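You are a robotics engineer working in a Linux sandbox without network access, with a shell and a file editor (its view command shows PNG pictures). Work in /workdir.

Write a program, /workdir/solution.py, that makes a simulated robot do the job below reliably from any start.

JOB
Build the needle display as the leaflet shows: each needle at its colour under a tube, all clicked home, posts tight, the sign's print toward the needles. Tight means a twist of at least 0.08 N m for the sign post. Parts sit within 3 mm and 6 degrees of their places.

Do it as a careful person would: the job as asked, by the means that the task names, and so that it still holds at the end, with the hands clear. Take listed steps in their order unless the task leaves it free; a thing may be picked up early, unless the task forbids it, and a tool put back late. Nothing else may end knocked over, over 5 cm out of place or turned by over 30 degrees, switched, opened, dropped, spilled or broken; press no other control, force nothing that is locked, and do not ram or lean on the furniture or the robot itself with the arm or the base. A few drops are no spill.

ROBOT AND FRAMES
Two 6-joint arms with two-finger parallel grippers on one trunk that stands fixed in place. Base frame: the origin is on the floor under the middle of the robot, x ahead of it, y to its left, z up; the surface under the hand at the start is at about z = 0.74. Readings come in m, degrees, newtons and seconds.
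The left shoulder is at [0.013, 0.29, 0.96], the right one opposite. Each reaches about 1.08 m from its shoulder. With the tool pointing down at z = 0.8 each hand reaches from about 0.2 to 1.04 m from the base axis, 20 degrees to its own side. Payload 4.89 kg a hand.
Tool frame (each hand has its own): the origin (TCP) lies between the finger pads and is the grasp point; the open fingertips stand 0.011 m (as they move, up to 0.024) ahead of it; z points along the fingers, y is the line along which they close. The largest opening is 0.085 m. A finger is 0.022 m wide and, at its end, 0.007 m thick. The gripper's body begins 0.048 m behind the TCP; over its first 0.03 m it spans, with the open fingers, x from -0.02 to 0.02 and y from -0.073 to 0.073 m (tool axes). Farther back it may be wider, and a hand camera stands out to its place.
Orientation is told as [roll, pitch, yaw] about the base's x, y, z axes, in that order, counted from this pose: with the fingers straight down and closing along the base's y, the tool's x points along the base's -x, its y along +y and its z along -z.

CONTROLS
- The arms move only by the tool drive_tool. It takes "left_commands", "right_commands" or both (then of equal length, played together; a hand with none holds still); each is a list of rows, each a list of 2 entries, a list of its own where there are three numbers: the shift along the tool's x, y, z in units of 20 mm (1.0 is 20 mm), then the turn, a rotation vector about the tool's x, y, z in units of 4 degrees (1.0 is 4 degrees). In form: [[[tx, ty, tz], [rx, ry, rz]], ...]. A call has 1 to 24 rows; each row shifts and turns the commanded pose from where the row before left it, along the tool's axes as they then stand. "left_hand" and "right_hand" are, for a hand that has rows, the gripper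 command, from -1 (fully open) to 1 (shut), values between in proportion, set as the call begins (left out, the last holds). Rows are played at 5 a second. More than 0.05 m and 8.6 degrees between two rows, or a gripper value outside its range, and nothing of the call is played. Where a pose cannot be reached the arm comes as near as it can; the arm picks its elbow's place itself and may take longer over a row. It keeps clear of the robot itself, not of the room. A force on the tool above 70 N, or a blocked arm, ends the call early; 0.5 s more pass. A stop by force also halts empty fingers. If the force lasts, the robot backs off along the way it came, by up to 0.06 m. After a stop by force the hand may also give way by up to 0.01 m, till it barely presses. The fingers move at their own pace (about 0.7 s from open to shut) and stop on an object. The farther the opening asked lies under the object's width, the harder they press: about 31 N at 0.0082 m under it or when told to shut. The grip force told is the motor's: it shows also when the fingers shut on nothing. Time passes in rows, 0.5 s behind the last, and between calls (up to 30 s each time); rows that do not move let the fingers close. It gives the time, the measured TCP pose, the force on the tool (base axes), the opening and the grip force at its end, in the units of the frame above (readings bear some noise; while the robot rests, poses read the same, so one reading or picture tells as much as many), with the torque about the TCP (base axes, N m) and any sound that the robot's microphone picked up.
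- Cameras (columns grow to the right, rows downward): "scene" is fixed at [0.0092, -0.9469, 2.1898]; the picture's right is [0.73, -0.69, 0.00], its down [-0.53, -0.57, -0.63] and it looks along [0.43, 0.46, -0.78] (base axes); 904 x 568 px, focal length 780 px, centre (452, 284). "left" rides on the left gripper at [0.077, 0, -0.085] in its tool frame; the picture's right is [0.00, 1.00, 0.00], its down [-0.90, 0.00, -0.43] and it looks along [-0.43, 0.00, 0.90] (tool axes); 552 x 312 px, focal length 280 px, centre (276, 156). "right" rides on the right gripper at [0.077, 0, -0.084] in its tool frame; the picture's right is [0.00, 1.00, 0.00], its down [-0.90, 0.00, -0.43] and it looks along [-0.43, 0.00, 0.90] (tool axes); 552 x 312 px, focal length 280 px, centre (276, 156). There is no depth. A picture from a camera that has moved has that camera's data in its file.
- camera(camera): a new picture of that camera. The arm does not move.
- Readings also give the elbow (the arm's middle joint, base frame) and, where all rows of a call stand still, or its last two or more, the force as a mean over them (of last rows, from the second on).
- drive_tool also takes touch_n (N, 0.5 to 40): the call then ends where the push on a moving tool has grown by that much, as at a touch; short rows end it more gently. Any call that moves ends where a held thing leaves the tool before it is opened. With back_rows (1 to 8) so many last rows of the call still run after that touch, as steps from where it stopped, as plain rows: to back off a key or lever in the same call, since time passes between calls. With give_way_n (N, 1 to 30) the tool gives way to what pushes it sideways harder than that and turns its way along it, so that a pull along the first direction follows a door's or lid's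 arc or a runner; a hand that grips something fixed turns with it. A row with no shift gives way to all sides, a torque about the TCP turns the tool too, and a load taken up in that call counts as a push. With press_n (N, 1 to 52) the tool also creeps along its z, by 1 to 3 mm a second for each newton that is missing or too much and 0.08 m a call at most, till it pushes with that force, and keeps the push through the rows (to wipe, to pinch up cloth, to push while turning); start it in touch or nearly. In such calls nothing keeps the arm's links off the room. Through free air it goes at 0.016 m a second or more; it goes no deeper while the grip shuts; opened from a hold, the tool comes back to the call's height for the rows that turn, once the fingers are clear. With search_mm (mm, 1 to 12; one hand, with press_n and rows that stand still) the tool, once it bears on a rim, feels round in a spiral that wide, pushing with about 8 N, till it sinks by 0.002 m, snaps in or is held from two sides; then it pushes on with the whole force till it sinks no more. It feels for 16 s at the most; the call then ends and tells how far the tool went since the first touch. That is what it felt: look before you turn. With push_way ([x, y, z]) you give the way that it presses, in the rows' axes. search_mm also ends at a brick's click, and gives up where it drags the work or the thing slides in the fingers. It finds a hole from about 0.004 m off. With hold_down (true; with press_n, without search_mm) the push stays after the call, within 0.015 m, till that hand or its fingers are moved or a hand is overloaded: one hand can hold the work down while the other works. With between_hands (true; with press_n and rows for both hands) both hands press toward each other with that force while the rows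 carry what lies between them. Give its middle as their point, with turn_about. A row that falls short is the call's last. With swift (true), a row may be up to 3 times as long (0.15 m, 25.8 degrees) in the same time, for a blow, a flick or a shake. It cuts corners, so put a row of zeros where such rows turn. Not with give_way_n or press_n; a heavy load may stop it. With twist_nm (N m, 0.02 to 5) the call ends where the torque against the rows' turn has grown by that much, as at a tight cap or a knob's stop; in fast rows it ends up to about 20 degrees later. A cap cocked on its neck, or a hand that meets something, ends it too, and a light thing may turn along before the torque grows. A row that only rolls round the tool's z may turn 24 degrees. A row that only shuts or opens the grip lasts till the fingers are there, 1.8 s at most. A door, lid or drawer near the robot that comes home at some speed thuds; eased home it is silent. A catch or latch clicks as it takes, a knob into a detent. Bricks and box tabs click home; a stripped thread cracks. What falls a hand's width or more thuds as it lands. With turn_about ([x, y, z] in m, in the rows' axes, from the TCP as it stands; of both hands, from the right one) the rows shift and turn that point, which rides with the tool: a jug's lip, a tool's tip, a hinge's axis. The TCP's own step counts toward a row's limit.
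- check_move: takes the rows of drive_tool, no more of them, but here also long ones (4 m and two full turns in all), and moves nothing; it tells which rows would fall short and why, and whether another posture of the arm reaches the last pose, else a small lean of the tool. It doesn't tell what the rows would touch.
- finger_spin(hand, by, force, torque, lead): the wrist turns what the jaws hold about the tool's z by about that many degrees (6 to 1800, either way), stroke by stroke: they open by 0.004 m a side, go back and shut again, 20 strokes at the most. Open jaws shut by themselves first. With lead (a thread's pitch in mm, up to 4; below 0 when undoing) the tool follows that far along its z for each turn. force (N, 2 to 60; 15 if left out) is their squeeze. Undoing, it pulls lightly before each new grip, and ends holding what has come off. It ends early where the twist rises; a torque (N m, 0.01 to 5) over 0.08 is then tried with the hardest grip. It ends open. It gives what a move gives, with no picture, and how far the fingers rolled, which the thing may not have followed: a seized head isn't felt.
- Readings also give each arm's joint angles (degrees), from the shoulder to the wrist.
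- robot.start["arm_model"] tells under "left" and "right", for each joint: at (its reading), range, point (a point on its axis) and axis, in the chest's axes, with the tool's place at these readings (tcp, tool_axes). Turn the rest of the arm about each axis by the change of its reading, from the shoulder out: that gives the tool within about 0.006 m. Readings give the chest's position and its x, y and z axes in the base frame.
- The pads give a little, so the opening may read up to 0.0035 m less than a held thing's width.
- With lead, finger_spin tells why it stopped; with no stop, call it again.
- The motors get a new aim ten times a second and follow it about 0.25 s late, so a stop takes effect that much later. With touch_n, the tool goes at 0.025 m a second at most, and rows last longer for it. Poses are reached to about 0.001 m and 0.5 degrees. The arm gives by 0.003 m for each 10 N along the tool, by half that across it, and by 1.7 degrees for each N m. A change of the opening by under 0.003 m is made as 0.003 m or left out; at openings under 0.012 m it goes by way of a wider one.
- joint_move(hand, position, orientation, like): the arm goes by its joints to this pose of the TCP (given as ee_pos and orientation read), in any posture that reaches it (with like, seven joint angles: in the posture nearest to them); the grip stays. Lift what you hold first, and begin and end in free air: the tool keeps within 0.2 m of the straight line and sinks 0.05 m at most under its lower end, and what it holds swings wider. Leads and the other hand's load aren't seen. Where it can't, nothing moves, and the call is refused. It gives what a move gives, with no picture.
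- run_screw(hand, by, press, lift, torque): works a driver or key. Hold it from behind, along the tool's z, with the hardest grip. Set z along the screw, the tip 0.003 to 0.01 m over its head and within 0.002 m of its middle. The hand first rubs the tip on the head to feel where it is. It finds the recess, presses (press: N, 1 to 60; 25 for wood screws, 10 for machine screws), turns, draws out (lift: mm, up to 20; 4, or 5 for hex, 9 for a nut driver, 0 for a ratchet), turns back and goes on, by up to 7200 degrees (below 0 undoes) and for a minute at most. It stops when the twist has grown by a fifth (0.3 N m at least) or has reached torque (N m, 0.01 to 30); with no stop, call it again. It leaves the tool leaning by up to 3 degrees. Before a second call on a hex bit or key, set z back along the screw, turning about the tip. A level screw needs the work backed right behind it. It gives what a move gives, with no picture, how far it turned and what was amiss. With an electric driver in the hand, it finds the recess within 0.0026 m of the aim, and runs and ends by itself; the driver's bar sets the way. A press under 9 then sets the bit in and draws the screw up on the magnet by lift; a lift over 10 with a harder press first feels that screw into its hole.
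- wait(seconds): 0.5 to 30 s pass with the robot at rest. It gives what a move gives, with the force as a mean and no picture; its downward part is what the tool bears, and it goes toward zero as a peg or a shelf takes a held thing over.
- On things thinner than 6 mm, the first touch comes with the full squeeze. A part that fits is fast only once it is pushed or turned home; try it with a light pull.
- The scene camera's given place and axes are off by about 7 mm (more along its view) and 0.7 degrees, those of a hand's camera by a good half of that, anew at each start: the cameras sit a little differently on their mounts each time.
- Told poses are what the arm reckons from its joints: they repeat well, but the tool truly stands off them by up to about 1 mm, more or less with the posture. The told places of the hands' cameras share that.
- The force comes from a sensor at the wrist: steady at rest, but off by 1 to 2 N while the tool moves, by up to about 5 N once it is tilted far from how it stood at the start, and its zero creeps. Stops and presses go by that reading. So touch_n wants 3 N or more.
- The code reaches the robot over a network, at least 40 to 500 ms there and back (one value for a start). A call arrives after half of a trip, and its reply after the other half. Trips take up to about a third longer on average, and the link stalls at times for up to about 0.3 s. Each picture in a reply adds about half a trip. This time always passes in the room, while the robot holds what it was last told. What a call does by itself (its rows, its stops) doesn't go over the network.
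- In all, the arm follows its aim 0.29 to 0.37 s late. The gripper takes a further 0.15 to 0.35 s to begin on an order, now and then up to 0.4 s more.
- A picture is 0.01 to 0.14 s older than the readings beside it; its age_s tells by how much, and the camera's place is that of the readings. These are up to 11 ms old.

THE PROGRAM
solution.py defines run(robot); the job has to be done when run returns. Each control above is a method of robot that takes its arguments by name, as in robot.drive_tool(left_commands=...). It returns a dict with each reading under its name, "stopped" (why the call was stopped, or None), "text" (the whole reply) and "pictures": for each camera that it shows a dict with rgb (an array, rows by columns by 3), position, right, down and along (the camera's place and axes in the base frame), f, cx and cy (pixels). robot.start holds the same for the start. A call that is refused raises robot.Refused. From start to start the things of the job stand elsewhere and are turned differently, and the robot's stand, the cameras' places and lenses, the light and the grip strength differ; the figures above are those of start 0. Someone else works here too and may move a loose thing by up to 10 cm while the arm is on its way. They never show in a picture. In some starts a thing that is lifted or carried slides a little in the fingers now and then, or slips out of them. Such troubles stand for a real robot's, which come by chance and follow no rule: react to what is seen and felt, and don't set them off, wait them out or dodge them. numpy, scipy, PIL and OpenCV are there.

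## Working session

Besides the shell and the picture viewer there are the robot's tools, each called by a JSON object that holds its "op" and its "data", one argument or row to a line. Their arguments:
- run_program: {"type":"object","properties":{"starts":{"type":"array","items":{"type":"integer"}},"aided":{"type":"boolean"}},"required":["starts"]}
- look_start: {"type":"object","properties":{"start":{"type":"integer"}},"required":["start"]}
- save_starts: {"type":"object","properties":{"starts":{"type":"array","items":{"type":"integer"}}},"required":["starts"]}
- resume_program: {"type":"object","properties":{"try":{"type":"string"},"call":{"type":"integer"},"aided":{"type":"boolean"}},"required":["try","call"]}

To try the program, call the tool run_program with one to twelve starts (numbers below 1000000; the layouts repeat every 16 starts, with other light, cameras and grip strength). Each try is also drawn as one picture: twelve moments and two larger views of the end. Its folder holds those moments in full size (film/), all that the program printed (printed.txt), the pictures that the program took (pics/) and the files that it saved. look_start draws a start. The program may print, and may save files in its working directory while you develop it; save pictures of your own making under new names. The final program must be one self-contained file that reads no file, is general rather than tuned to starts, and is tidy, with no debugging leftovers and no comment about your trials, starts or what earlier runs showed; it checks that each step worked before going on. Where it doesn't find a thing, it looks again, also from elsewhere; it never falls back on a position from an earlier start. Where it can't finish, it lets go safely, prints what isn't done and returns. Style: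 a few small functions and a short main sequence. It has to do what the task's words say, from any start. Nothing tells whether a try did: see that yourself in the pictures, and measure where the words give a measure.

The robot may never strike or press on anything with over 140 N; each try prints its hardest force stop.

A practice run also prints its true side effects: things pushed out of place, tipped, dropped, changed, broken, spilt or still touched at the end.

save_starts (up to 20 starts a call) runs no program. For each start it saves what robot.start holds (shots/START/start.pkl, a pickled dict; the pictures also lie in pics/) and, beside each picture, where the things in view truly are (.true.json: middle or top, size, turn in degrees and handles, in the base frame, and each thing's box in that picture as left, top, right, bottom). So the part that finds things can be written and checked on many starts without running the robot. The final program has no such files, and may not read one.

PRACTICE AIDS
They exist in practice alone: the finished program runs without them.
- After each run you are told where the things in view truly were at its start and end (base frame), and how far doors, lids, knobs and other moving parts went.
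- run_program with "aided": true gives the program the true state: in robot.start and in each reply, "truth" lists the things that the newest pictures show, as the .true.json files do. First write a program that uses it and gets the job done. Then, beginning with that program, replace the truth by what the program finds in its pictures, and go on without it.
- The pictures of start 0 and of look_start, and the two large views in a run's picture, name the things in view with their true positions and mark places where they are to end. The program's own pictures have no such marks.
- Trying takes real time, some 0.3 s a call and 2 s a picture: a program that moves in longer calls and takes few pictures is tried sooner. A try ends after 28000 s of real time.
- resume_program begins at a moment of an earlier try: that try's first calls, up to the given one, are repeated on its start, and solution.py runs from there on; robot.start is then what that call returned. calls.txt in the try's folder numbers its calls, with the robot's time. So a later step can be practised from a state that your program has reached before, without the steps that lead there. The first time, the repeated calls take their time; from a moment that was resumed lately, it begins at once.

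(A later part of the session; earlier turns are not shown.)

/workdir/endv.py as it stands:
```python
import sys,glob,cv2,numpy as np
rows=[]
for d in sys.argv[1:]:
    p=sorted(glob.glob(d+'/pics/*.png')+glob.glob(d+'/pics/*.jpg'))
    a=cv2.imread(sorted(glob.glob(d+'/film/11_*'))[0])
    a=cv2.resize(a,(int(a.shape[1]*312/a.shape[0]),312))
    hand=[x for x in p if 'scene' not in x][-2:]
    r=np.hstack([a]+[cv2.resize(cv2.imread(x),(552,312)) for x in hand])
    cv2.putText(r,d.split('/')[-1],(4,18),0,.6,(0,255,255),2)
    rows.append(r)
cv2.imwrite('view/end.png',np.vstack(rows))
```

View /workdir/view/end.png

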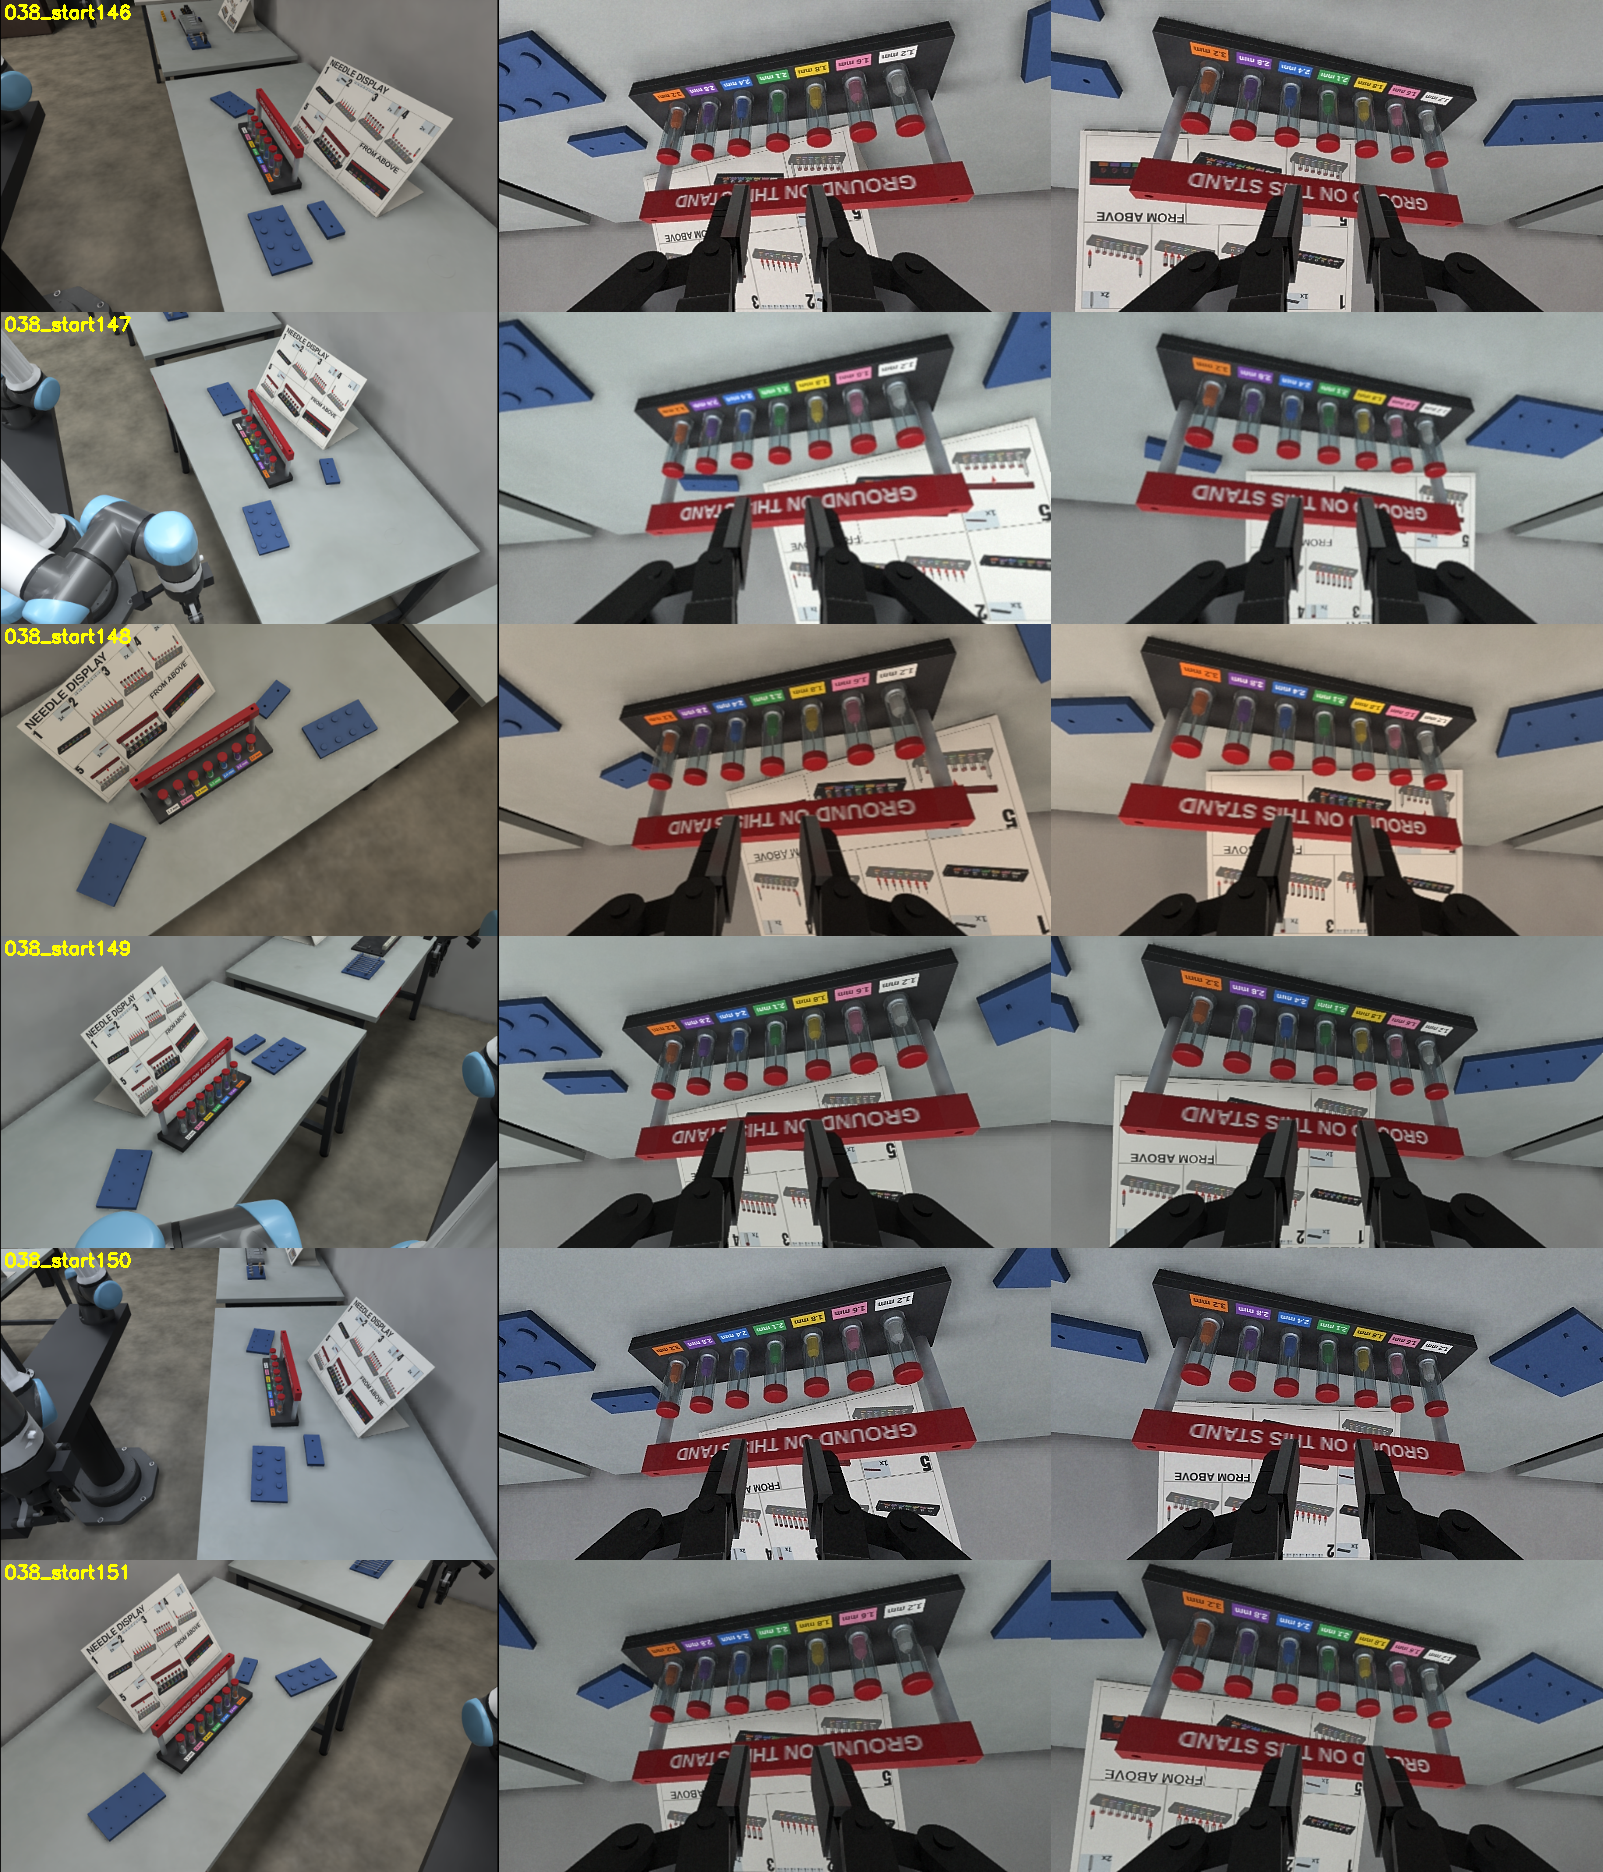

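{"op": "run_program", "data": {
  "starts": [152,153,154,155,168,171,174,177]
}}

```text
start 152: the program ran to its end; ended at 1484 s after 740 calls; force stops 0; side effects: none; picture: runs/039_start152/film.png
truly, at the start (base frame, m): header sign middle [0.735, -0.01, 0.757], turned 92.0 degrees; white sample needle middle [0.935, 0.283, 0.779], turned -87.0 degrees; pink sample needle middle [0.88, 0.258, 0.779], turned -87.0 degrees; yellow sample needle middle [0.937, 0.238, 0.779], turned -87.0 degrees; green sample needle middle [0.876, 0.348, 0.779], turned -87.0 degrees; blue sample needle middle [0.882, 0.213, 0.779], turned -87.0 degrees; purple sample needle middle [0.878, 0.303, 0.779], turned -87.0 degrees; orange sample needle middle [0.933, 0.328, 0.779], turned -87.0 degrees; cover tube middle [0.737, -0.248, 0.752], turned -49.0 degrees; cover tube middle [0.691, -0.328, 0.752], turned -72.0 degrees; cover tube middle [0.701, -0.447, 0.752], turned 26.0 degrees; cover tube middle [0.746, -0.521, 0.752], turned -58.0 degrees; cover tube middle [0.83, -0.302, 0.764], turned -42.0 degrees; cover tube middle [0.856, -0.367, 0.789], turned -87.0 degrees; cover tube middle [0.87, -0.492, 0.752], turned -105.0 degrees; sign post middle [0.947, -0.275, 0.805], turned -68.0 degrees
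truly, at the end (base frame, m): header sign middle [0.735, -0.01, 0.757], turned 92.0 degrees; white sample needle middle [0.886, 0.076, 0.799], turned -104.0 degrees; pink sample needle middle [0.886, 0.034, 0.799], turned -103.0 degrees; yellow sample needle middle [0.886, -0.008, 0.799], turned -120.0 degrees; green sample needle middle [0.886, -0.05, 0.799], turned -117.0 degrees; blue sample needle middle [0.886, -0.092, 0.799], turned -52.0 degrees; purple sample needle middle [0.96, 0.056, 0.746], turned -172.0 degrees; orange sample needle middle [0.886, -0.176, 0.799], turned -112.0 degrees; cover tube middle [0.737, -0.248, 0.752], turned -49.0 degrees; cover tube middle [0.691, -0.328, 0.752], turned -72.0 degrees; cover tube middle [0.701, -0.447, 0.752], turned 26.0 degrees; cover tube middle [0.746, -0.521, 0.752], turned -58.0 degrees; cover tube middle [0.83, -0.302, 0.764], turned -42.0 degrees; cover tube middle [0.856, -0.367, 0.789], turned -87.0 degrees; cover tube middle [0.87, -0.492, 0.752], turned -105.0 degrees; sign post middle [0.947, -0.275, 0.805], turned -68.0 degrees
Setback: a part slipped out of the fingers.
Setback: a part slipped out of the fingers.
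Setback: no part for the purple needle is to be seen, or to be got at.
Setback: no part for the purple needle is to be seen, or to be got at.
Setback: no part for the purple needle is to be seen, or to be got at.
Setback: no part for the purple needle is to be seen, or to be got at.
Setback: no part for the purple needle is to be seen, or to be got at.
Setback: no part for the purple needle is to be seen, or to be got at.
Setback: no part for the purple needle is to be seen, or to be got at.
Not done: purple needle, white tube, pink tube, yellow tube, green tube, blue tube, purple tube, orange tube, left post, right post, sign, left post tight, right post tight

start 153: the program ran to its end; ended at 1697 s after 662 calls; force stops 0; side effects: none; picture: runs/039_start153/film.png
truly, at the start (base frame, m): header sign middle [0.642, 0.091, 0.757], turned 85.0 degrees; white sample needle middle [0.768, 0.383, 0.779], turned -95.0 degrees; pink sample needle middle [0.71, 0.365, 0.779], turned -95.0 degrees; yellow sample needle middle [0.764, 0.338, 0.779], turned -95.0 degrees; green sample needle middle [0.718, 0.455, 0.779], turned -95.0 degrees; blue sample needle middle [0.707, 0.32, 0.779], turned -95.0 degrees; purple sample needle middle [0.714, 0.41, 0.779], turned -95.0 degrees; orange sample needle middle [0.772, 0.427, 0.779], turned -95.0 degrees; cover tube middle [0.72, -0.119, 0.752], turned -84.0 degrees; cover tube middle [0.756, -0.293, 0.789], turned -60.0 degrees; cover tube middle [0.778, -0.332, 0.789], turned -60.0 degrees; cover tube middle [0.668, -0.307, 0.752], turned 79.0 degrees; cover tube middle [0.817, -0.168, 0.752], turned 4.0 degrees; cover tube middle [0.872, -0.261, 0.76], turned 108.0 degrees; cover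 tube middle [0.824, -0.357, 0.764], turned 8.0 degrees; sign post middle [0.89, -0.189, 0.805], turned -60.0 degrees
truly, at the end (base frame, m): header sign middle [0.877, 0.05, 0.876], turned -90.0 degrees; white sample needle middle [0.835, 0.176, 0.799], turned -126.0 degrees; pink sample needle middle [0.835, 0.134, 0.799], turned -126.0 degrees; yellow sample needle middle [0.835, 0.092, 0.799], turned -125.0 degrees; green sample needle middle [0.835, 0.05, 0.799], turned -126.0 degrees; blue sample needle middle [0.835, 0.008, 0.799], turned -126.0 degrees; purple sample needle middle [0.835, -0.034, 0.799], turned 174.0 degrees; orange sample needle middle [0.835, -0.076, 0.799], turned -100.0 degrees; cover tube middle [0.835, 0.092, 0.802], turned -105.0 degrees; cover tube middle [0.835, 0.176, 0.802], turned -13.0 degrees; cover tube middle [0.835, 0.134, 0.802], turned -15.0 degrees; cover tube middle [0.835, 0.05, 0.802], turned -119.0 degrees; cover tube middle [0.835, 0.008, 0.802], turned -130.0 degrees; cover tube middle [0.835, -0.076, 0.802], turned -90.0 degrees; cover tube middle [0.835, -0.034, 0.802], turned -59.0 degrees; sign post middle [0.877, -0.108, 0.815], turned -45.0 degrees
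Setback: the fingers met something on their way down.

start 154: the program ran to its end; ended at 2021 s after 1141 calls; force stops 0; side effects: none; picture: runs/039_start154/film.png
truly, at the start (base frame, m): header sign middle [0.703, -0.005, 0.757], turned -90.0 degrees; white sample needle middle [0.851, 0.227, 0.779], turned -87.0 degrees; pink sample needle middle [0.796, 0.202, 0.779], turned -87.0 degrees; yellow sample needle middle [0.853, 0.182, 0.779], turned -87.0 degrees; green sample needle middle [0.792, 0.292, 0.779], turned -87.0 degrees; blue sample needle middle [0.798, 0.157, 0.779], turned -87.0 degrees; purple sample needle middle [0.794, 0.247, 0.779], turned -87.0 degrees; orange sample needle middle [0.849, 0.272, 0.779], turned -87.0 degrees; cover tube middle [0.658, -0.31, 0.752], turned 31.0 degrees; cover tube middle [0.68, -0.375, 0.752], turned 177.0 degrees; cover tube middle [0.675, -0.471, 0.752], turned 159.0 degrees; cover tube middle [0.733, -0.553, 0.752], turned 177.0 degrees; cover tube middle [0.793, -0.335, 0.764], turned -82.0 degrees; cover tube middle [0.788, -0.415, 0.789], turned -90.0 degrees; cover tube middle [0.804, -0.488, 0.764], turned 121.0 degrees; sign post middle [0.931, -0.365, 0.805], turned -112.0 degrees
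truly, at the end (base frame, m): header sign middle [0.874, -0.1, 0.876], turned -90.0 degrees; white sample needle middle [0.833, 0.026, 0.799], turned -102.0 degrees; pink sample needle middle [0.833, -0.016, 0.799], turned -102.0 degrees; yellow sample needle middle [0.833, -0.058, 0.799], turned -136.0 degrees; green sample needle middle [0.833, -0.1, 0.799], turned -116.0 degrees; blue sample needle middle [0.833, -0.142, 0.799], turned -137.0 degrees; purple sample needle middle [0.833, -0.184, 0.799], turned -121.0 degrees; orange sample needle middle [0.833, -0.226, 0.799], turned -117.0 degrees; cover tube middle [0.833, -0.1, 0.802], turned -103.0 degrees; cover tube middle [0.833, -0.184, 0.802], turned 140.0 degrees; cover tube middle [0.833, -0.016, 0.802], turned -35.0 degrees; cover tube middle [0.833, -0.058, 0.802], turned -117.0 degrees; cover tube middle [0.833, -0.142, 0.802], turned 178.0 degrees; cover tube middle [0.833, 0.026, 0.802], turned -60.0 degrees; cover tube middle [0.833, -0.226, 0.802], turned -120.0 degrees; sign post middle [0.875, 0.058, 0.815], turned -76.0 degrees
Setback: the left post did not go into its seat.

start 155: the program ran to its end; ended at 1261 s after 567 calls; force stops 0; side effects: none; picture: runs/039_start155/film.png
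truly, at the start (base frame, m): header sign middle [0.666, 0.026, 0.757], turned -82.0 degrees; white sample needle middle [0.764, 0.311, 0.779], turned -125.0 degrees; pink sample needle middle [0.705, 0.325, 0.779], turned -125.0 degrees; yellow sample needle middle [0.738, 0.274, 0.779], turned -125.0 degrees; green sample needle middle [0.757, 0.398, 0.779], turned -125.0 degrees; blue sample needle middle [0.679, 0.288, 0.779], turned -125.0 degrees; purple sample needle middle [0.731, 0.362, 0.779], turned -125.0 degrees; orange sample needle middle [0.79, 0.348, 0.779], turned -125.0 degrees; cover tube middle [0.806, -0.197, 0.752], turned 42.0 degrees; cover tube middle [0.669, -0.249, 0.752], turned -90.0 degrees; cover tube middle [0.636, -0.348, 0.752], turned -100.0 degrees; cover tube middle [0.738, -0.414, 0.764], turned -1.0 degrees; cover tube middle [0.814, -0.301, 0.789], turned -91.0 degrees; cover tube middle [0.813, -0.346, 0.789], turned -91.0 degrees; cover tube middle [0.813, -0.449, 0.761], turned -54.0 degrees; sign post middle [0.995, -0.288, 0.805], turned -68.0 degrees
truly, at the end (base frame, m): header sign middle [0.876, 0.001, 0.876], turned -90.0 degrees; white sample needle middle [0.835, 0.126, 0.799], turned -129.0 degrees; pink sample needle middle [0.835, 0.084, 0.799], turned -140.0 degrees; yellow sample needle middle [0.834, 0.042, 0.799], turned -141.0 degrees; green sample needle middle [0.834, 0.0, 0.799], turned -157.0 degrees; blue sample needle middle [0.834, -0.042, 0.799], turned -151.0 degrees; purple sample needle middle [0.833, -0.084, 0.799], turned 172.0 degrees; orange sample needle middle [0.833, -0.126, 0.799], turned 172.0 degrees; cover tube middle [0.833, -0.084, 0.802], turned 121.0 degrees; cover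 tube middle [0.834, 0.0, 0.802], turned -100.0 degrees; cover tube middle [0.834, 0.042, 0.802], turned -120.0 degrees; cover tube middle [0.833, -0.126, 0.802], turned -79.0 degrees; cover tube middle [0.835, 0.084, 0.802], turned -42.0 degrees; cover tube middle [0.835, 0.126, 0.802], turned -1.0 degrees; cover tube middle [0.834, -0.042, 0.802], turned -135.0 degrees; sign post middle [0.877, 0.158, 0.815], turned -38.0 degrees

start 168: the program ran to its end; ended at 1569 s after 669 calls; force stops 0; side effects: none; picture: runs/039_start168/film.png
truly, at the start (base frame, m): header sign middle [0.735, -0.01, 0.757], turned 92.0 degrees; white sample needle middle [0.935, 0.283, 0.779], turned -87.0 degrees; pink sample needle middle [0.88, 0.258, 0.779], turned -87.0 degrees; yellow sample needle middle [0.937, 0.238, 0.779], turned -87.0 degrees; green sample needle middle [0.876, 0.348, 0.779], turned -87.0 degrees; blue sample needle middle [0.882, 0.213, 0.779], turned -87.0 degrees; purple sample needle middle [0.878, 0.303, 0.779], turned -87.0 degrees; orange sample needle middle [0.933, 0.328, 0.779], turned -87.0 degrees; cover tube middle [0.737, -0.248, 0.752], turned -49.0 degrees; cover tube middle [0.691, -0.328, 0.752], turned -72.0 degrees; cover tube middle [0.701, -0.447, 0.752], turned 26.0 degrees; cover tube middle [0.746, -0.521, 0.752], turned -58.0 degrees; cover tube middle [0.83, -0.302, 0.764], turned -42.0 degrees; cover tube middle [0.856, -0.367, 0.789], turned -87.0 degrees; cover tube middle [0.87, -0.492, 0.752], turned -105.0 degrees; sign post middle [0.947, -0.275, 0.805], turned -68.0 degrees
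truly, at the end (base frame, m): header sign middle [0.928, -0.05, 0.876], turned -90.0 degrees; white sample needle middle [0.884, 0.075, 0.799], turned -103.0 degrees; pink sample needle middle [0.885, 0.033, 0.799], turned -103.0 degrees; yellow sample needle middle [0.885, -0.009, 0.799], turned -118.0 degrees; green sample needle middle [0.885, -0.051, 0.799], turned -102.0 degrees; blue sample needle middle [0.885, -0.093, 0.799], turned -136.0 degrees; purple sample needle middle [0.886, -0.135, 0.799], turned -116.0 degrees; orange sample needle middle [0.886, -0.177, 0.799], turned -116.0 degrees; cover tube middle [0.885, -0.051, 0.802], turned 120.0 degrees; cover tube middle [0.885, 0.033, 0.802], turned -89.0 degrees; cover tube middle [0.885, -0.093, 0.802], turned -103.0 degrees; cover tube middle [0.885, -0.009, 0.802], turned -103.0 degrees; cover tube middle [0.886, -0.177, 0.802], turned -119.0 degrees; cover tube middle [0.884, 0.075, 0.802], turned -47.0 degrees; cover tube middle [0.886, -0.135, 0.802], turned -167.0 degrees; sign post middle [0.926, 0.108, 0.815], turned -35.0 degrees
Setback: the fingers did not get hold of a part.

start 171: the program ran to its end; ended at 1913 s after 1147 calls; force stops 0; side effects: none; picture: runs/039_start171/film.png
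truly, at the start (base frame, m): header sign middle [0.666, 0.026, 0.757], turned -82.0 degrees; white sample needle middle [0.764, 0.311, 0.779], turned -125.0 degrees; pink sample needle middle [0.705, 0.325, 0.779], turned -125.0 degrees; yellow sample needle middle [0.738, 0.274, 0.779], turned -125.0 degrees; green sample needle middle [0.757, 0.398, 0.779], turned -125.0 degrees; blue sample needle middle [0.679, 0.288, 0.779], turned -125.0 degrees; purple sample needle middle [0.731, 0.362, 0.779], turned -125.0 degrees; orange sample needle middle [0.79, 0.348, 0.779], turned -125.0 degrees; cover tube middle [0.806, -0.197, 0.752], turned 42.0 degrees; cover tube middle [0.669, -0.249, 0.752], turned -90.0 degrees; cover tube middle [0.636, -0.348, 0.752], turned -100.0 degrees; cover tube middle [0.738, -0.414, 0.764], turned -1.0 degrees; cover tube middle [0.814, -0.301, 0.789], turned -91.0 degrees; cover tube middle [0.813, -0.346, 0.789], turned -91.0 degrees; cover tube middle [0.813, -0.449, 0.761], turned -54.0 degrees; sign post middle [0.995, -0.288, 0.805], turned -68.0 degrees
truly, at the end (base frame, m): header sign middle [0.878, 0.0, 0.876], turned -90.0 degrees; white sample needle middle [0.836, 0.126, 0.799], turned -138.0 degrees; pink sample needle middle [0.836, 0.084, 0.799], turned -139.0 degrees; yellow sample needle middle [0.836, 0.042, 0.799], turned -139.0 degrees; green sample needle middle [0.836, 0.0, 0.799], turned -155.0 degrees; blue sample needle middle [0.836, -0.042, 0.799], turned -156.0 degrees; purple sample needle middle [0.836, -0.084, 0.799], turned 174.0 degrees; orange sample needle middle [0.836, -0.126, 0.799], turned 173.0 degrees; cover tube middle [0.836, -0.084, 0.802], turned 122.0 degrees; cover tube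 middle [0.836, 0.0, 0.802], turned -90.0 degrees; cover tube middle [0.836, 0.042, 0.802], turned -107.0 degrees; cover tube middle [0.836, -0.126, 0.802], turned -122.0 degrees; cover tube middle [0.836, 0.084, 0.802], turned -45.0 degrees; cover tube middle [0.836, 0.126, 0.802], turned 2.0 degrees; cover tube middle [0.836, -0.042, 0.802], turned -135.0 degrees; sign post middle [0.878, 0.158, 0.815], turned -39.0 degrees
Setback: the right post did not go into its seat.

start 174: the program ran to its end; ended at 1826 s after 691 calls; force stops 0; side effects: none; picture: runs/039_start174/film.png
truly, at the start (base frame, m): header sign middle [0.697, 0.004, 0.757], turned -113.0 degrees; white sample needle middle [0.773, 0.337, 0.779], turned -74.0 degrees; pink sample needle middle [0.725, 0.3, 0.779], turned -74.0 degrees; yellow sample needle middle [0.785, 0.293, 0.779], turned -74.0 degrees; green sample needle middle [0.701, 0.387, 0.779], turned -74.0 degrees; blue sample needle middle [0.737, 0.257, 0.779], turned -74.0 degrees; purple sample needle middle [0.713, 0.343, 0.779], turned -74.0 degrees; orange sample needle middle [0.761, 0.38, 0.779], turned -74.0 degrees; cover tube middle [0.709, -0.206, 0.752], turned 117.0 degrees; cover tube middle [0.689, -0.287, 0.752], turned -93.0 degrees; cover tube middle [0.732, -0.337, 0.789], turned -90.0 degrees; cover tube middle [0.694, -0.374, 0.752], turned 93.0 degrees; cover tube middle [0.776, -0.237, 0.764], turned 165.0 degrees; cover tube middle [0.836, -0.288, 0.752], turned 88.0 degrees; cover tube middle [0.854, -0.385, 0.752], turned 169.0 degrees; sign post middle [0.994, -0.254, 0.805], turned -58.0 degrees
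truly, at the end (base frame, m): header sign middle [0.877, 0.0, 0.876], turned -90.0 degrees; white sample needle middle [0.835, 0.126, 0.799], turned -86.0 degrees; pink sample needle middle [0.835, 0.084, 0.799], turned -86.0 degrees; yellow sample needle middle [0.835, 0.042, 0.799], turned -122.0 degrees; green sample needle middle [0.835, 0.0, 0.799], turned -104.0 degrees; blue sample needle middle [0.835, -0.042, 0.799], turned -119.0 degrees; purple sample needle middle [0.835, -0.084, 0.799], turned -122.0 degrees; orange sample needle middle [0.834, -0.126, 0.799], turned -120.0 degrees; cover tube middle [0.835, -0.042, 0.802], turned -177.0 degrees; cover tube middle [0.835, -0.084, 0.802], turned -90.0 degrees; cover tube middle [0.835, 0.126, 0.802], turned -60.0 degrees; cover tube middle [0.834, -0.126, 0.802], turned -106.0 degrees; cover tube middle [0.835, 0.0, 0.802], turned -90.0 degrees; cover tube middle [0.835, 0.084, 0.802], turned -135.0 degrees; cover tube middle [0.835, 0.042, 0.802], turned -110.0 degrees; sign post middle [0.877, 0.158, 0.815], turned -20.0 degrees
Setback: a part is not where it was.

start 177: the program ran to its end; ended at 1722 s after 702 calls; force stops 0; side effects: none; picture: runs/039_start177/film.png
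truly, at the start (base frame, m): header sign middle [0.62, -0.054, 0.757], turned 92.0 degrees; white sample needle middle [0.903, 0.409, 0.779], turned -92.0 degrees; pink sample needle middle [0.846, 0.389, 0.779], turned -92.0 degrees; yellow sample needle middle [0.902, 0.364, 0.779], turned -92.0 degrees; green sample needle middle [0.85, 0.479, 0.779], turned -92.0 degrees; blue sample needle middle [0.845, 0.344, 0.779], turned -92.0 degrees; purple sample needle middle [0.848, 0.434, 0.779], turned -92.0 degrees; orange sample needle middle [0.905, 0.454, 0.779], turned -92.0 degrees; cover tube middle [0.695, -0.157, 0.764], turned -112.0 degrees; cover tube middle [0.702, -0.222, 0.789], turned -80.0 degrees; cover tube middle [0.748, -0.322, 0.764], turned 170.0 degrees; cover tube middle [0.754, -0.429, 0.752], turned 158.0 degrees; cover tube middle [0.799, -0.167, 0.759], turned 128.0 degrees; cover tube middle [0.816, -0.218, 0.759], turned 143.0 degrees; cover tube middle [0.793, -0.305, 0.764], turned 164.0 degrees; sign post middle [0.864, -0.171, 0.805], turned -80.0 degrees
truly, at the end (base frame, m): header sign middle [0.878, 0.051, 0.876], turned -89.0 degrees; white sample needle middle [0.835, 0.177, 0.799], turned -125.0 degrees; pink sample needle middle [0.836, 0.135, 0.799], turned -124.0 degrees; yellow sample needle middle [0.836, 0.093, 0.799], turned -124.0 degrees; green sample needle middle [0.836, 0.051, 0.799], turned -124.0 degrees; blue sample needle middle [0.836, 0.009, 0.799], turned -125.0 degrees; purple sample needle middle [0.837, -0.033, 0.799], turned -170.0 degrees; orange sample needle middle [0.837, -0.075, 0.799], turned -104.0 degrees; cover tube middle [0.837, -0.033, 0.802], turned -90.0 degrees; cover tube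 middle [0.835, 0.177, 0.802], turned -49.0 degrees; cover tube middle [0.836, 0.009, 0.802], turned 31.0 degrees; cover tube middle [0.836, 0.135, 0.802], turned -110.0 degrees; cover tube middle [0.837, -0.075, 0.802], turned 116.0 degrees; cover tube middle [0.836, 0.051, 0.802], turned -32.0 degrees; cover tube middle [0.836, 0.093, 0.802], turned -104.0 degrees; sign post middle [0.879, -0.106, 0.815], turned -79.0 degrees
Setback: the fingers did not get hold of a part.
```

View /workdir/runs/039_start152/film.png

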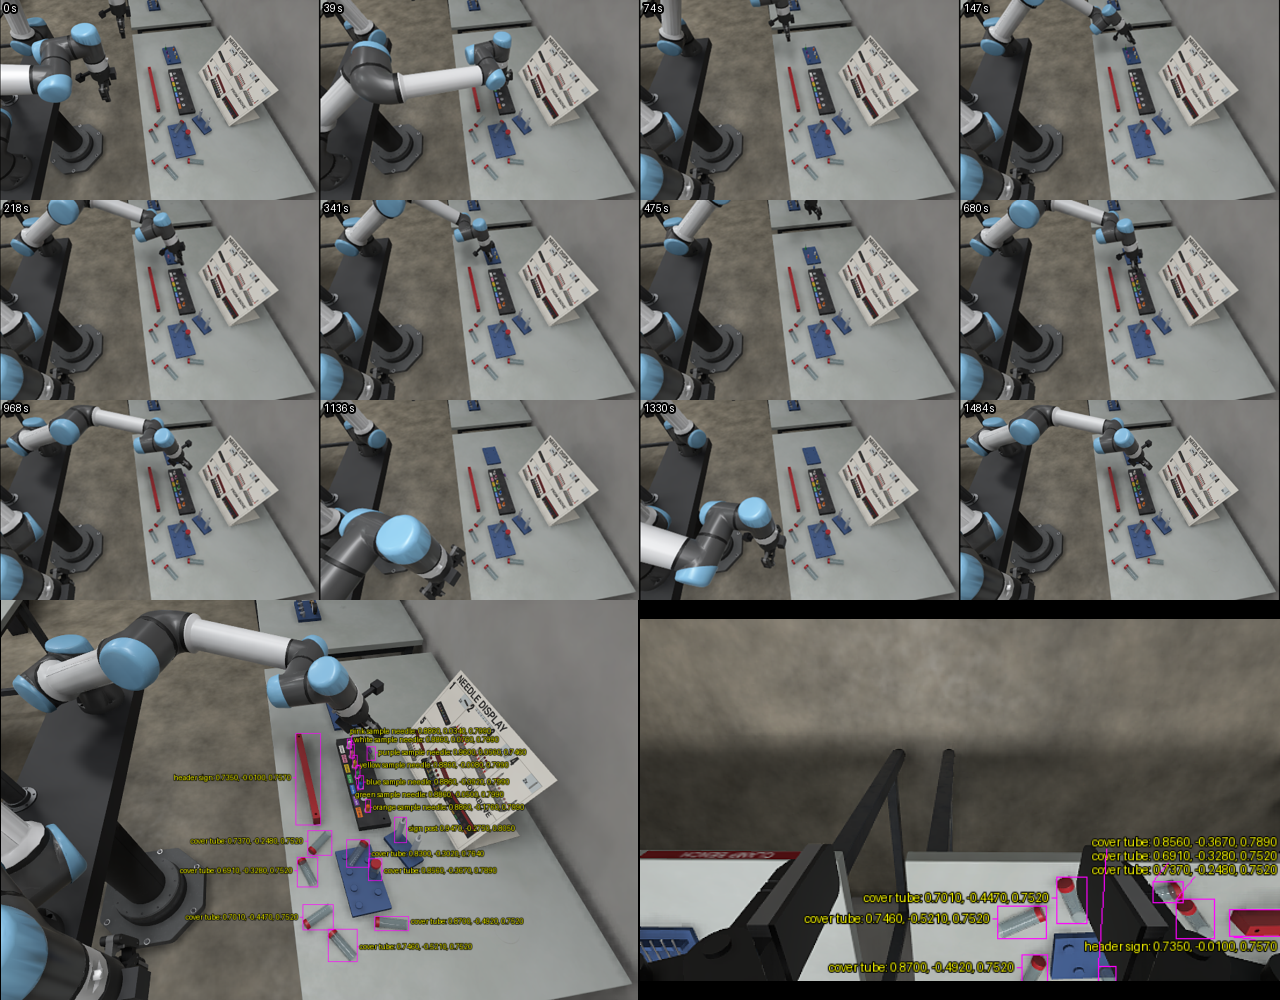

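```bash
cd /workdir; python3 endv.py runs/039_start15[345] runs/039_start1[67]*; cat exp/debug.py; cat exp/restore.py; cat off.py; cat wb.py
```

```text
# ======== DEBUG (not in the final file)
import pickle, time, re
LOG=open('log.txt','w'); SHOTS=[]; STATE={'n':0}
def say(*a): print(*a,file=LOG,flush=True)
def r_(v,k=1000,d=1): return str(np.round(np.asarray(v,float)*k,d).tolist()).replace(' ','')
class Spy:
    def __init__(self,robot): self.r=robot; self.start=robot.start; self.Refused=robot.Refused
    def drive_tool(self,**k):
        STATE['n']+=1; STATE['reply']=r=self.r.drive_tool(**k); return r
    def camera(self,**k):
        STATE['n']+=1; STATE['shot']=r=self.r.camera(**k); return r
_drive=Arm.drive
def drive(self,poses,opening=None,**o):
    try: return _drive(self,poses,opening,**o)
    finally:
        r=STATE['reply']; extra=[l for l in r['text'].split('\n') if not l.startswith(('left','right','chest','t:','stopped'))]
        st=(r['stopped'] or '').split(';')[0].replace('stopped in ','').replace('the force on the tool changed by as much as was asked','TOUCH').replace('it sank and bears again, or is held from two sides','SANK')
        if o and 'swift' not in o or st or extra or opening is not None and len(poses)==1:
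            say('   #%d'%STATE['n'],self.side[0],'t%.0f'%r['t'],{k:v for k,v in o.items() if k!='push_way'} or ('grip',opening),'off',r_(self.pose[:3,3]-poses[-1][:3,3]),'%.1fdeg'%apart(self.pose,poses[-1])[1],'F',r_(self.force,1),'T',r_(r[self.side+'_wrist_torque'],1,2),'gap %.1f'%(self.opening*1000),re.sub(r' \(\w+ hand\)','',st),*[e.replace('tool went since the first touch','went') for e in extra])
Arm.drive=drive
_look=Arm.look
def look(self):
    v=_look(self); shot=STATE['shot']; p=shot['pictures'][self.side]; STATE['truth']=shot.get('truth') or []
    SHOTS.append(dict(n=STATE['n'],side=self.side,picture={k:p[k] for k in ('rgb','position','right','down','along','f','cx','cy')},pose=self.pose,opening=self.opening,truth=STATE['truth'],err=self.camera_error,grey=self.grey,held=self.held and (self.held.kind,self.held.pose),things=[(t.kind,t.pose,t.shape.pieces) for t in STATE['bench'].things()]))
    if self.held: say('  held',vs_truth(self.held.kind,self.pose@self.held.pose))
    return v
Arm.look=look
def vs_truth(kind,pose):
    c=apply(pose,SHAPES[kind].length/2*UP); T=[t for t in STATE.get('truth',[]) if {'post':'sign post','sign':'header'}.get(kind,kind) in t['name']]
    if not T: return '(no truth)'
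    t=min(T,key=lambda t:np.linalg.norm(c-t['centre']))
    return 'err %s tilt %.0f/%s'%(r_(c-t['centre'],d=0).replace('.0',''),np.degrees(np.arccos(np.clip(pose[2,2],-1,1))),t['tilt']) if np.linalg.norm(c-t['centre'])<.03 else '(no truth)'
def wrap(name,before=None,after=None):
    f=globals()[name]
    def g(*a,**k):
        m=before and before(*a,**k)
        try: r=f(*a,**k)
        except Trouble as e: say('  !! #%d'%STATE['n'],name,e); raise
        if after: after(r,m,*a,**k)
        return r
    g.__name__=name; globals()[name]=g
_init=Bench.__init__
def init(self,robot): _init(self,robot); STATE['bench']=self
Bench.__init__=init
def tilt_(T): return np.degrees(np.arccos(np.clip(-T[2,2],-1,1)))
def chosen(r,m,b,names):
    p,name=r
    say('#%d'%STATE['n'],'choose',name.replace(' ','_'),p.arm.side,p.action.__name__,'from',r_(p.part.anchor,d=0),'stand' if p.part.standing else 'lie','lean %.0f w %.0f merit %.1f'%(tilt_(p.grasp.pose),1000*p.grasp.width,1000*p.merit))
wrap('survey',after=lambda r,m,b,*a:say('#%d survey'%STATE['n'],' '.join('%s%.0f'%(t.kind[:2],100*t.score)+('' if t.standing or t.kind=='tube' else '_'+r_(t.anchor,d=0).replace('.0','')) for t in b.loose),r_(b.base[:2,3])))
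wrap('choose',after=chosen)
wrap('look_closely',lambda b,p:p.part.pose,lambda r,m,b,p:say('  close %.2f'%p.part.score,'moved',r_(p.part.pose[:3,3]-m[:3,3]),'%.1fdeg'%apart(m,p.part.pose)[1],vs_truth(p.part.kind,p.part.pose),'' if r else 'REPLAN'))
wrap('find_base',lambda b,a,s:b.base,lambda r,m,b,a,s:say('  base moved',r_((inverse(m)@b.base)[:2,3]),'yaw %.2f'%np.degrees(np.arctan2(b.base[1,0],b.base[0,0]))))
for _n in ('click_home','find_hole','slip_on'): wrap(_n,after=lambda r,m,a,tool:say('  home' if r else '  !! NOT HOME',r_(a.pose[:3,3]-tool[:3,3])))
wrap('best_stroke',after=lambda w,m,*a:say('  stroke lean %.0f rows %d'%(tilt_(w[0]),len(w))))
wrap('inspect',after=lambda r,m,b:say('  inspected'))
for _n in ('pick_up','lay_down','travel','tighten','look_at','insert','put_aside','fill','hand_over','park','free_hand'): wrap(_n)
_run=run
def run(robot):
    try: _run(Spy(robot))
    finally:
        pickle.dump(SHOTS,open('shots.pkl','wb')); import resource; print('cpu %.0f rss %d'%(time.process_time(),resource.getrusage(resource.RUSAGE_SELF).ru_maxrss//1024))
wrap('press_again',lambda b,n:say('  !! #%d press_again press_again_%s clicks %d'%(STATE['n'],n.replace(' ','_'),b.clicks)))

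# practice only: rebuilds the bench of an earlier try from its shots
import types
def restore(robot,folder,call):
    S=[e for e in pickle.load(open('/workdir/runs/'+folder+'/shots.pkl','rb')) if e['n']<=call]; spy=Spy(robot); b=Bench(spy); STATE['n']=call
    for a in b.arms:
        e=[e for e in S if e['side']==a.side][-1]; a.camera_error,a.grey=e['err'],e['grey']
    V=[View(e['picture'],types.SimpleNamespace(grey=e['grey'],camera_error=b.arms[e['side']=='right'].camera_error,opening=e['opening'],pose=e['pose'])) for e in S[:24]]
    b.bare=(np.abs(from_above(V))<[.08,.08,.35]).all(-1); e=S[-1]; T=e['things']; b.base=T[0][1]@shift(-.036,0,0)
    k=[t[0] for t in T].index('leaflet')
    for kind,pose,_ in T[8:k]:
        n=min((n for n in SEATS if SEATS[n][0]==kind),key=lambda n:np.linalg.norm(b.base@SEATS[n][1]-pose)); b.fitted[n]=SEATS[n]
    for kind,pose,pc in T[k:]:
        (b.fixtures if kind in('leaflet','board','studs') else b.pegs if kind=='peg' else b.loose).append(Thing(kind,pose,SHAPES['rack' if pc==SHAPES['rack'].pieces else 'post board'] if kind=='board' else None))
    arm=b.arms[e['side']=='right']
    if e['held']: arm.held=Thing(*e['held']); arm.source=b.base@shift(-.1,0,TABLE-BASE_TOP)
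    b.clicks=sum(k not in ("post","sign") for k,_ in b.fitted.values())
    return spy,b,arm,e
def truths(*words):
    say('  truth',*['%s%s/%s'%(t['name'][:4],r_(t['centre']),t['tilt']) for t in STATE['truth'] if any(w in t['name'] for w in words)])
"""offline helpers"""
import pickle,json,glob,types,numpy as np,cv2
def raw_views(s,side):
    """all pictures of this arm in order: list of dict(rgb,position,...)"""
    out=[]
    for f in sorted(glob.glob(f'sv/{s}/pics/*_{side}.json'))[1:]:
        j=json.load(open(f)); j['rgb']=cv2.imread(f[:-5]+'.png')[...,::-1].copy(); out.append(j)
    return out
def truth(s): return pickle.load(open(f'sv/{s}/cal.pkl','rb'))['truth']
def all_truth(s):
    T=list(truth(s))
    for f in sorted(glob.glob(f'sv/{s}/[nt]*.pkl')):
        for t in pickle.load(open(f,'rb'))['truth'] or []:
            if not any(t['name']==u['name'] and np.linalg.norm(np.subtract(t['centre'],u['centre']))<.004 for u in T): T.append(t)
    return T
def load_src(g):
    for f in sorted(glob.glob('src/*.py')): exec(compile(open(f).read(),f,'exec'),g)
def fake_arm(g,side,err=None): return types.SimpleNamespace(side=side,grey=None,opening=.085,camera_error=np.zeros(6) if err is None else err,pose=None)
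def mkview(g,p,arm):
    T=np.eye(4); T[:3,:3]=np.stack([p['right'],p['down'],p['along']],1); T[:3,3]=p['position']
    C=np.eye(4); C[:3,:3]=np.array([[0,1,0],[-.9014,0,-.4329],[-.4329,0,.9014]]).T; C[:3,3]=[.077,0,-.085]
    arm.pose=T@np.linalg.inv(C); return g['View'](p,arm)
def views_of(g,s,side):
    err,base=pickle.load(open('sv/cal.pkl','rb'))[s,side]; arm=fake_arm(g,side,err)
    return [mkview(g,p,arm) for p in raw_views(s,side)],base
def draw(g,v,things,scale=2):
    im=cv2.resize(np.clip(v.rgb*170,0,255).astype(np.uint8)[...,::-1],None,fx=scale,fy=scale,interpolation=cv2.INTER_CUBIC)
    for t in things:
        e=g['apply'](np.linalg.inv(t.pose),v.eye)
        for paint,(p,st,a,b) in t.shape.rims:
            m=((p-e)*a).sum(1)*((p-e)*b).sum(1)<0
            for q,d in zip(p[m],st[m]):
                u=(v.pixels(g['apply'](t.pose,[q-d*.25,q+d*.25]))+.5)*scale-.5
                if np.abs(u).max()<4000: cv2.line(im,tuple(np.int32(u[0]*8)),tuple(np.int32(u[1]*8)),(0,255,0),1,cv2.LINE_AA,3)
    return im
def sheet(out,ims,cols):
    while len(ims)%cols: ims.append(np.zeros_like(ims[0]))
    cv2.imwrite(out,np.vstack([np.hstack(ims[i:i+cols]) for i in range(0,len(ims),cols)]))
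def survey_views(g,s):
    d=pickle.load(open(f'ns/{s}/survey.pkl','rb')); arms={k:fake_arm(g,k,e) for k,e in d['err'].items()}; V=[]
    for e in d['log'][:d['n']]:
        a=arms[e['side']]; a.pose=e['pose']; a.opening=e['opening']; V.append(g['View'](e['picture'],a))
    T=list(d['truth'])
    for e in d['log']:
        for t in e['truth'] or []:
            if not any(t['name']==u['name'] and np.linalg.norm(np.subtract(t['centre'],u['centre']))<.004 for u in T): T.append(t)
    return V,T
def shot_view(g,e):
    a=fake_arm(g,e['side'],e['err']); a.pose=e['pose']; a.opening=e['opening']; a.grey=e['grey']; v=g['View'](e['picture'],a)
    v.things=[g['Thing'](k,p,g['Shape'](*pc) if k in('board','studs') else None) for k,p,pc in e['things']]
    v.held=e['held'] and g['Thing'](e['held'][0],e['pose']@e['held'][1]); v.e=e; return v
def run_surveys(g,d):
    """[(n, views, truth, fitted kinds)] for each finished survey of a run"""
    import re
    S=pickle.load(open(d+'/shots.pkl','rb')); out=[]
    L=open(d+'/log.txt').read(); prev={}
    for m in re.finditer(r'^#(\d+) survey',L,re.M): prev[int(m[1])]=max([0]+[int(x) for x in re.findall(r'!! #(\d+)',L[:m.start()])])
    for n in [int(m[1]) for m in re.finditer(r'^#(\d+) survey',open(d+'/log.txt').read(),re.M)]:
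        E=[e for e in S if e['n']<=n][-(36 if out and n-prev[n]>80 else 18 if out else 24):]
        for e in E: e['err']=[f['err'] for f in S if f['side']==e['side']][-1]
        T=[]
        for e in E:
            for t in e['truth']:
                if not any(t['name']==u['name'] and np.linalg.norm(np.subtract(t['centre'],u['centre']))<.004 for u in T): T.append(t)
        after=([e for e in S if e['n']>n] or [E[-1]])[0]
        out.append((n,E,T,after))
    return out
from off import *
G=globals(); load_src(G)
import sys,time
np.set_printoptions(precision=3,suppress=True,linewidth=170)
def load_bench(f,s):
    class Rb: start=pickle.load(open(f'shots/{s%16}/start.pkl','rb'))
    b=Bench(Rb); F,L,P,b.base,b.bare,b.fitted=pickle.load(open(f,'rb'))
    b.fixtures=[Thing(k,p,Shape(*pc) if k in('board','studs') else None) for k,p,pc in F]; b.loose=[Thing(*t) for t in L]; b.pegs=[Thing(*t) for t in P]
    return b
def why(arm,pose,opening,things):
    a=arm.joints(pose)
    if a is None: return 'unreach'
    tool,links=arm.skeleton(a); hand=hand_spheres(opening); links=np.vstack([np.linspace(*links[:2],6),links[2:]])
    S=np.concatenate([np.c_[apply(tool,hand[:,:3]),hand[:,3]],np.c_[links,np.full(len(links),.062)]])
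    o=[((t.distance(S[:,:3])-S[:,3]).min(),t.kind,(t.distance(S[:,:3])-S[:,3]).argmin()) for t in things]+[((S[:,2]-TABLE-S[:,3]).min(),'table',(S[:,2]-S[:,3]).argmin())]
    return ' '.join('%s %.0f %s'%(k,1000*d,hand[i].round(3).tolist() if i<len(hand) else 'link%d'%(i-len(hand))) for d,k,i in sorted(o)[:3])
```

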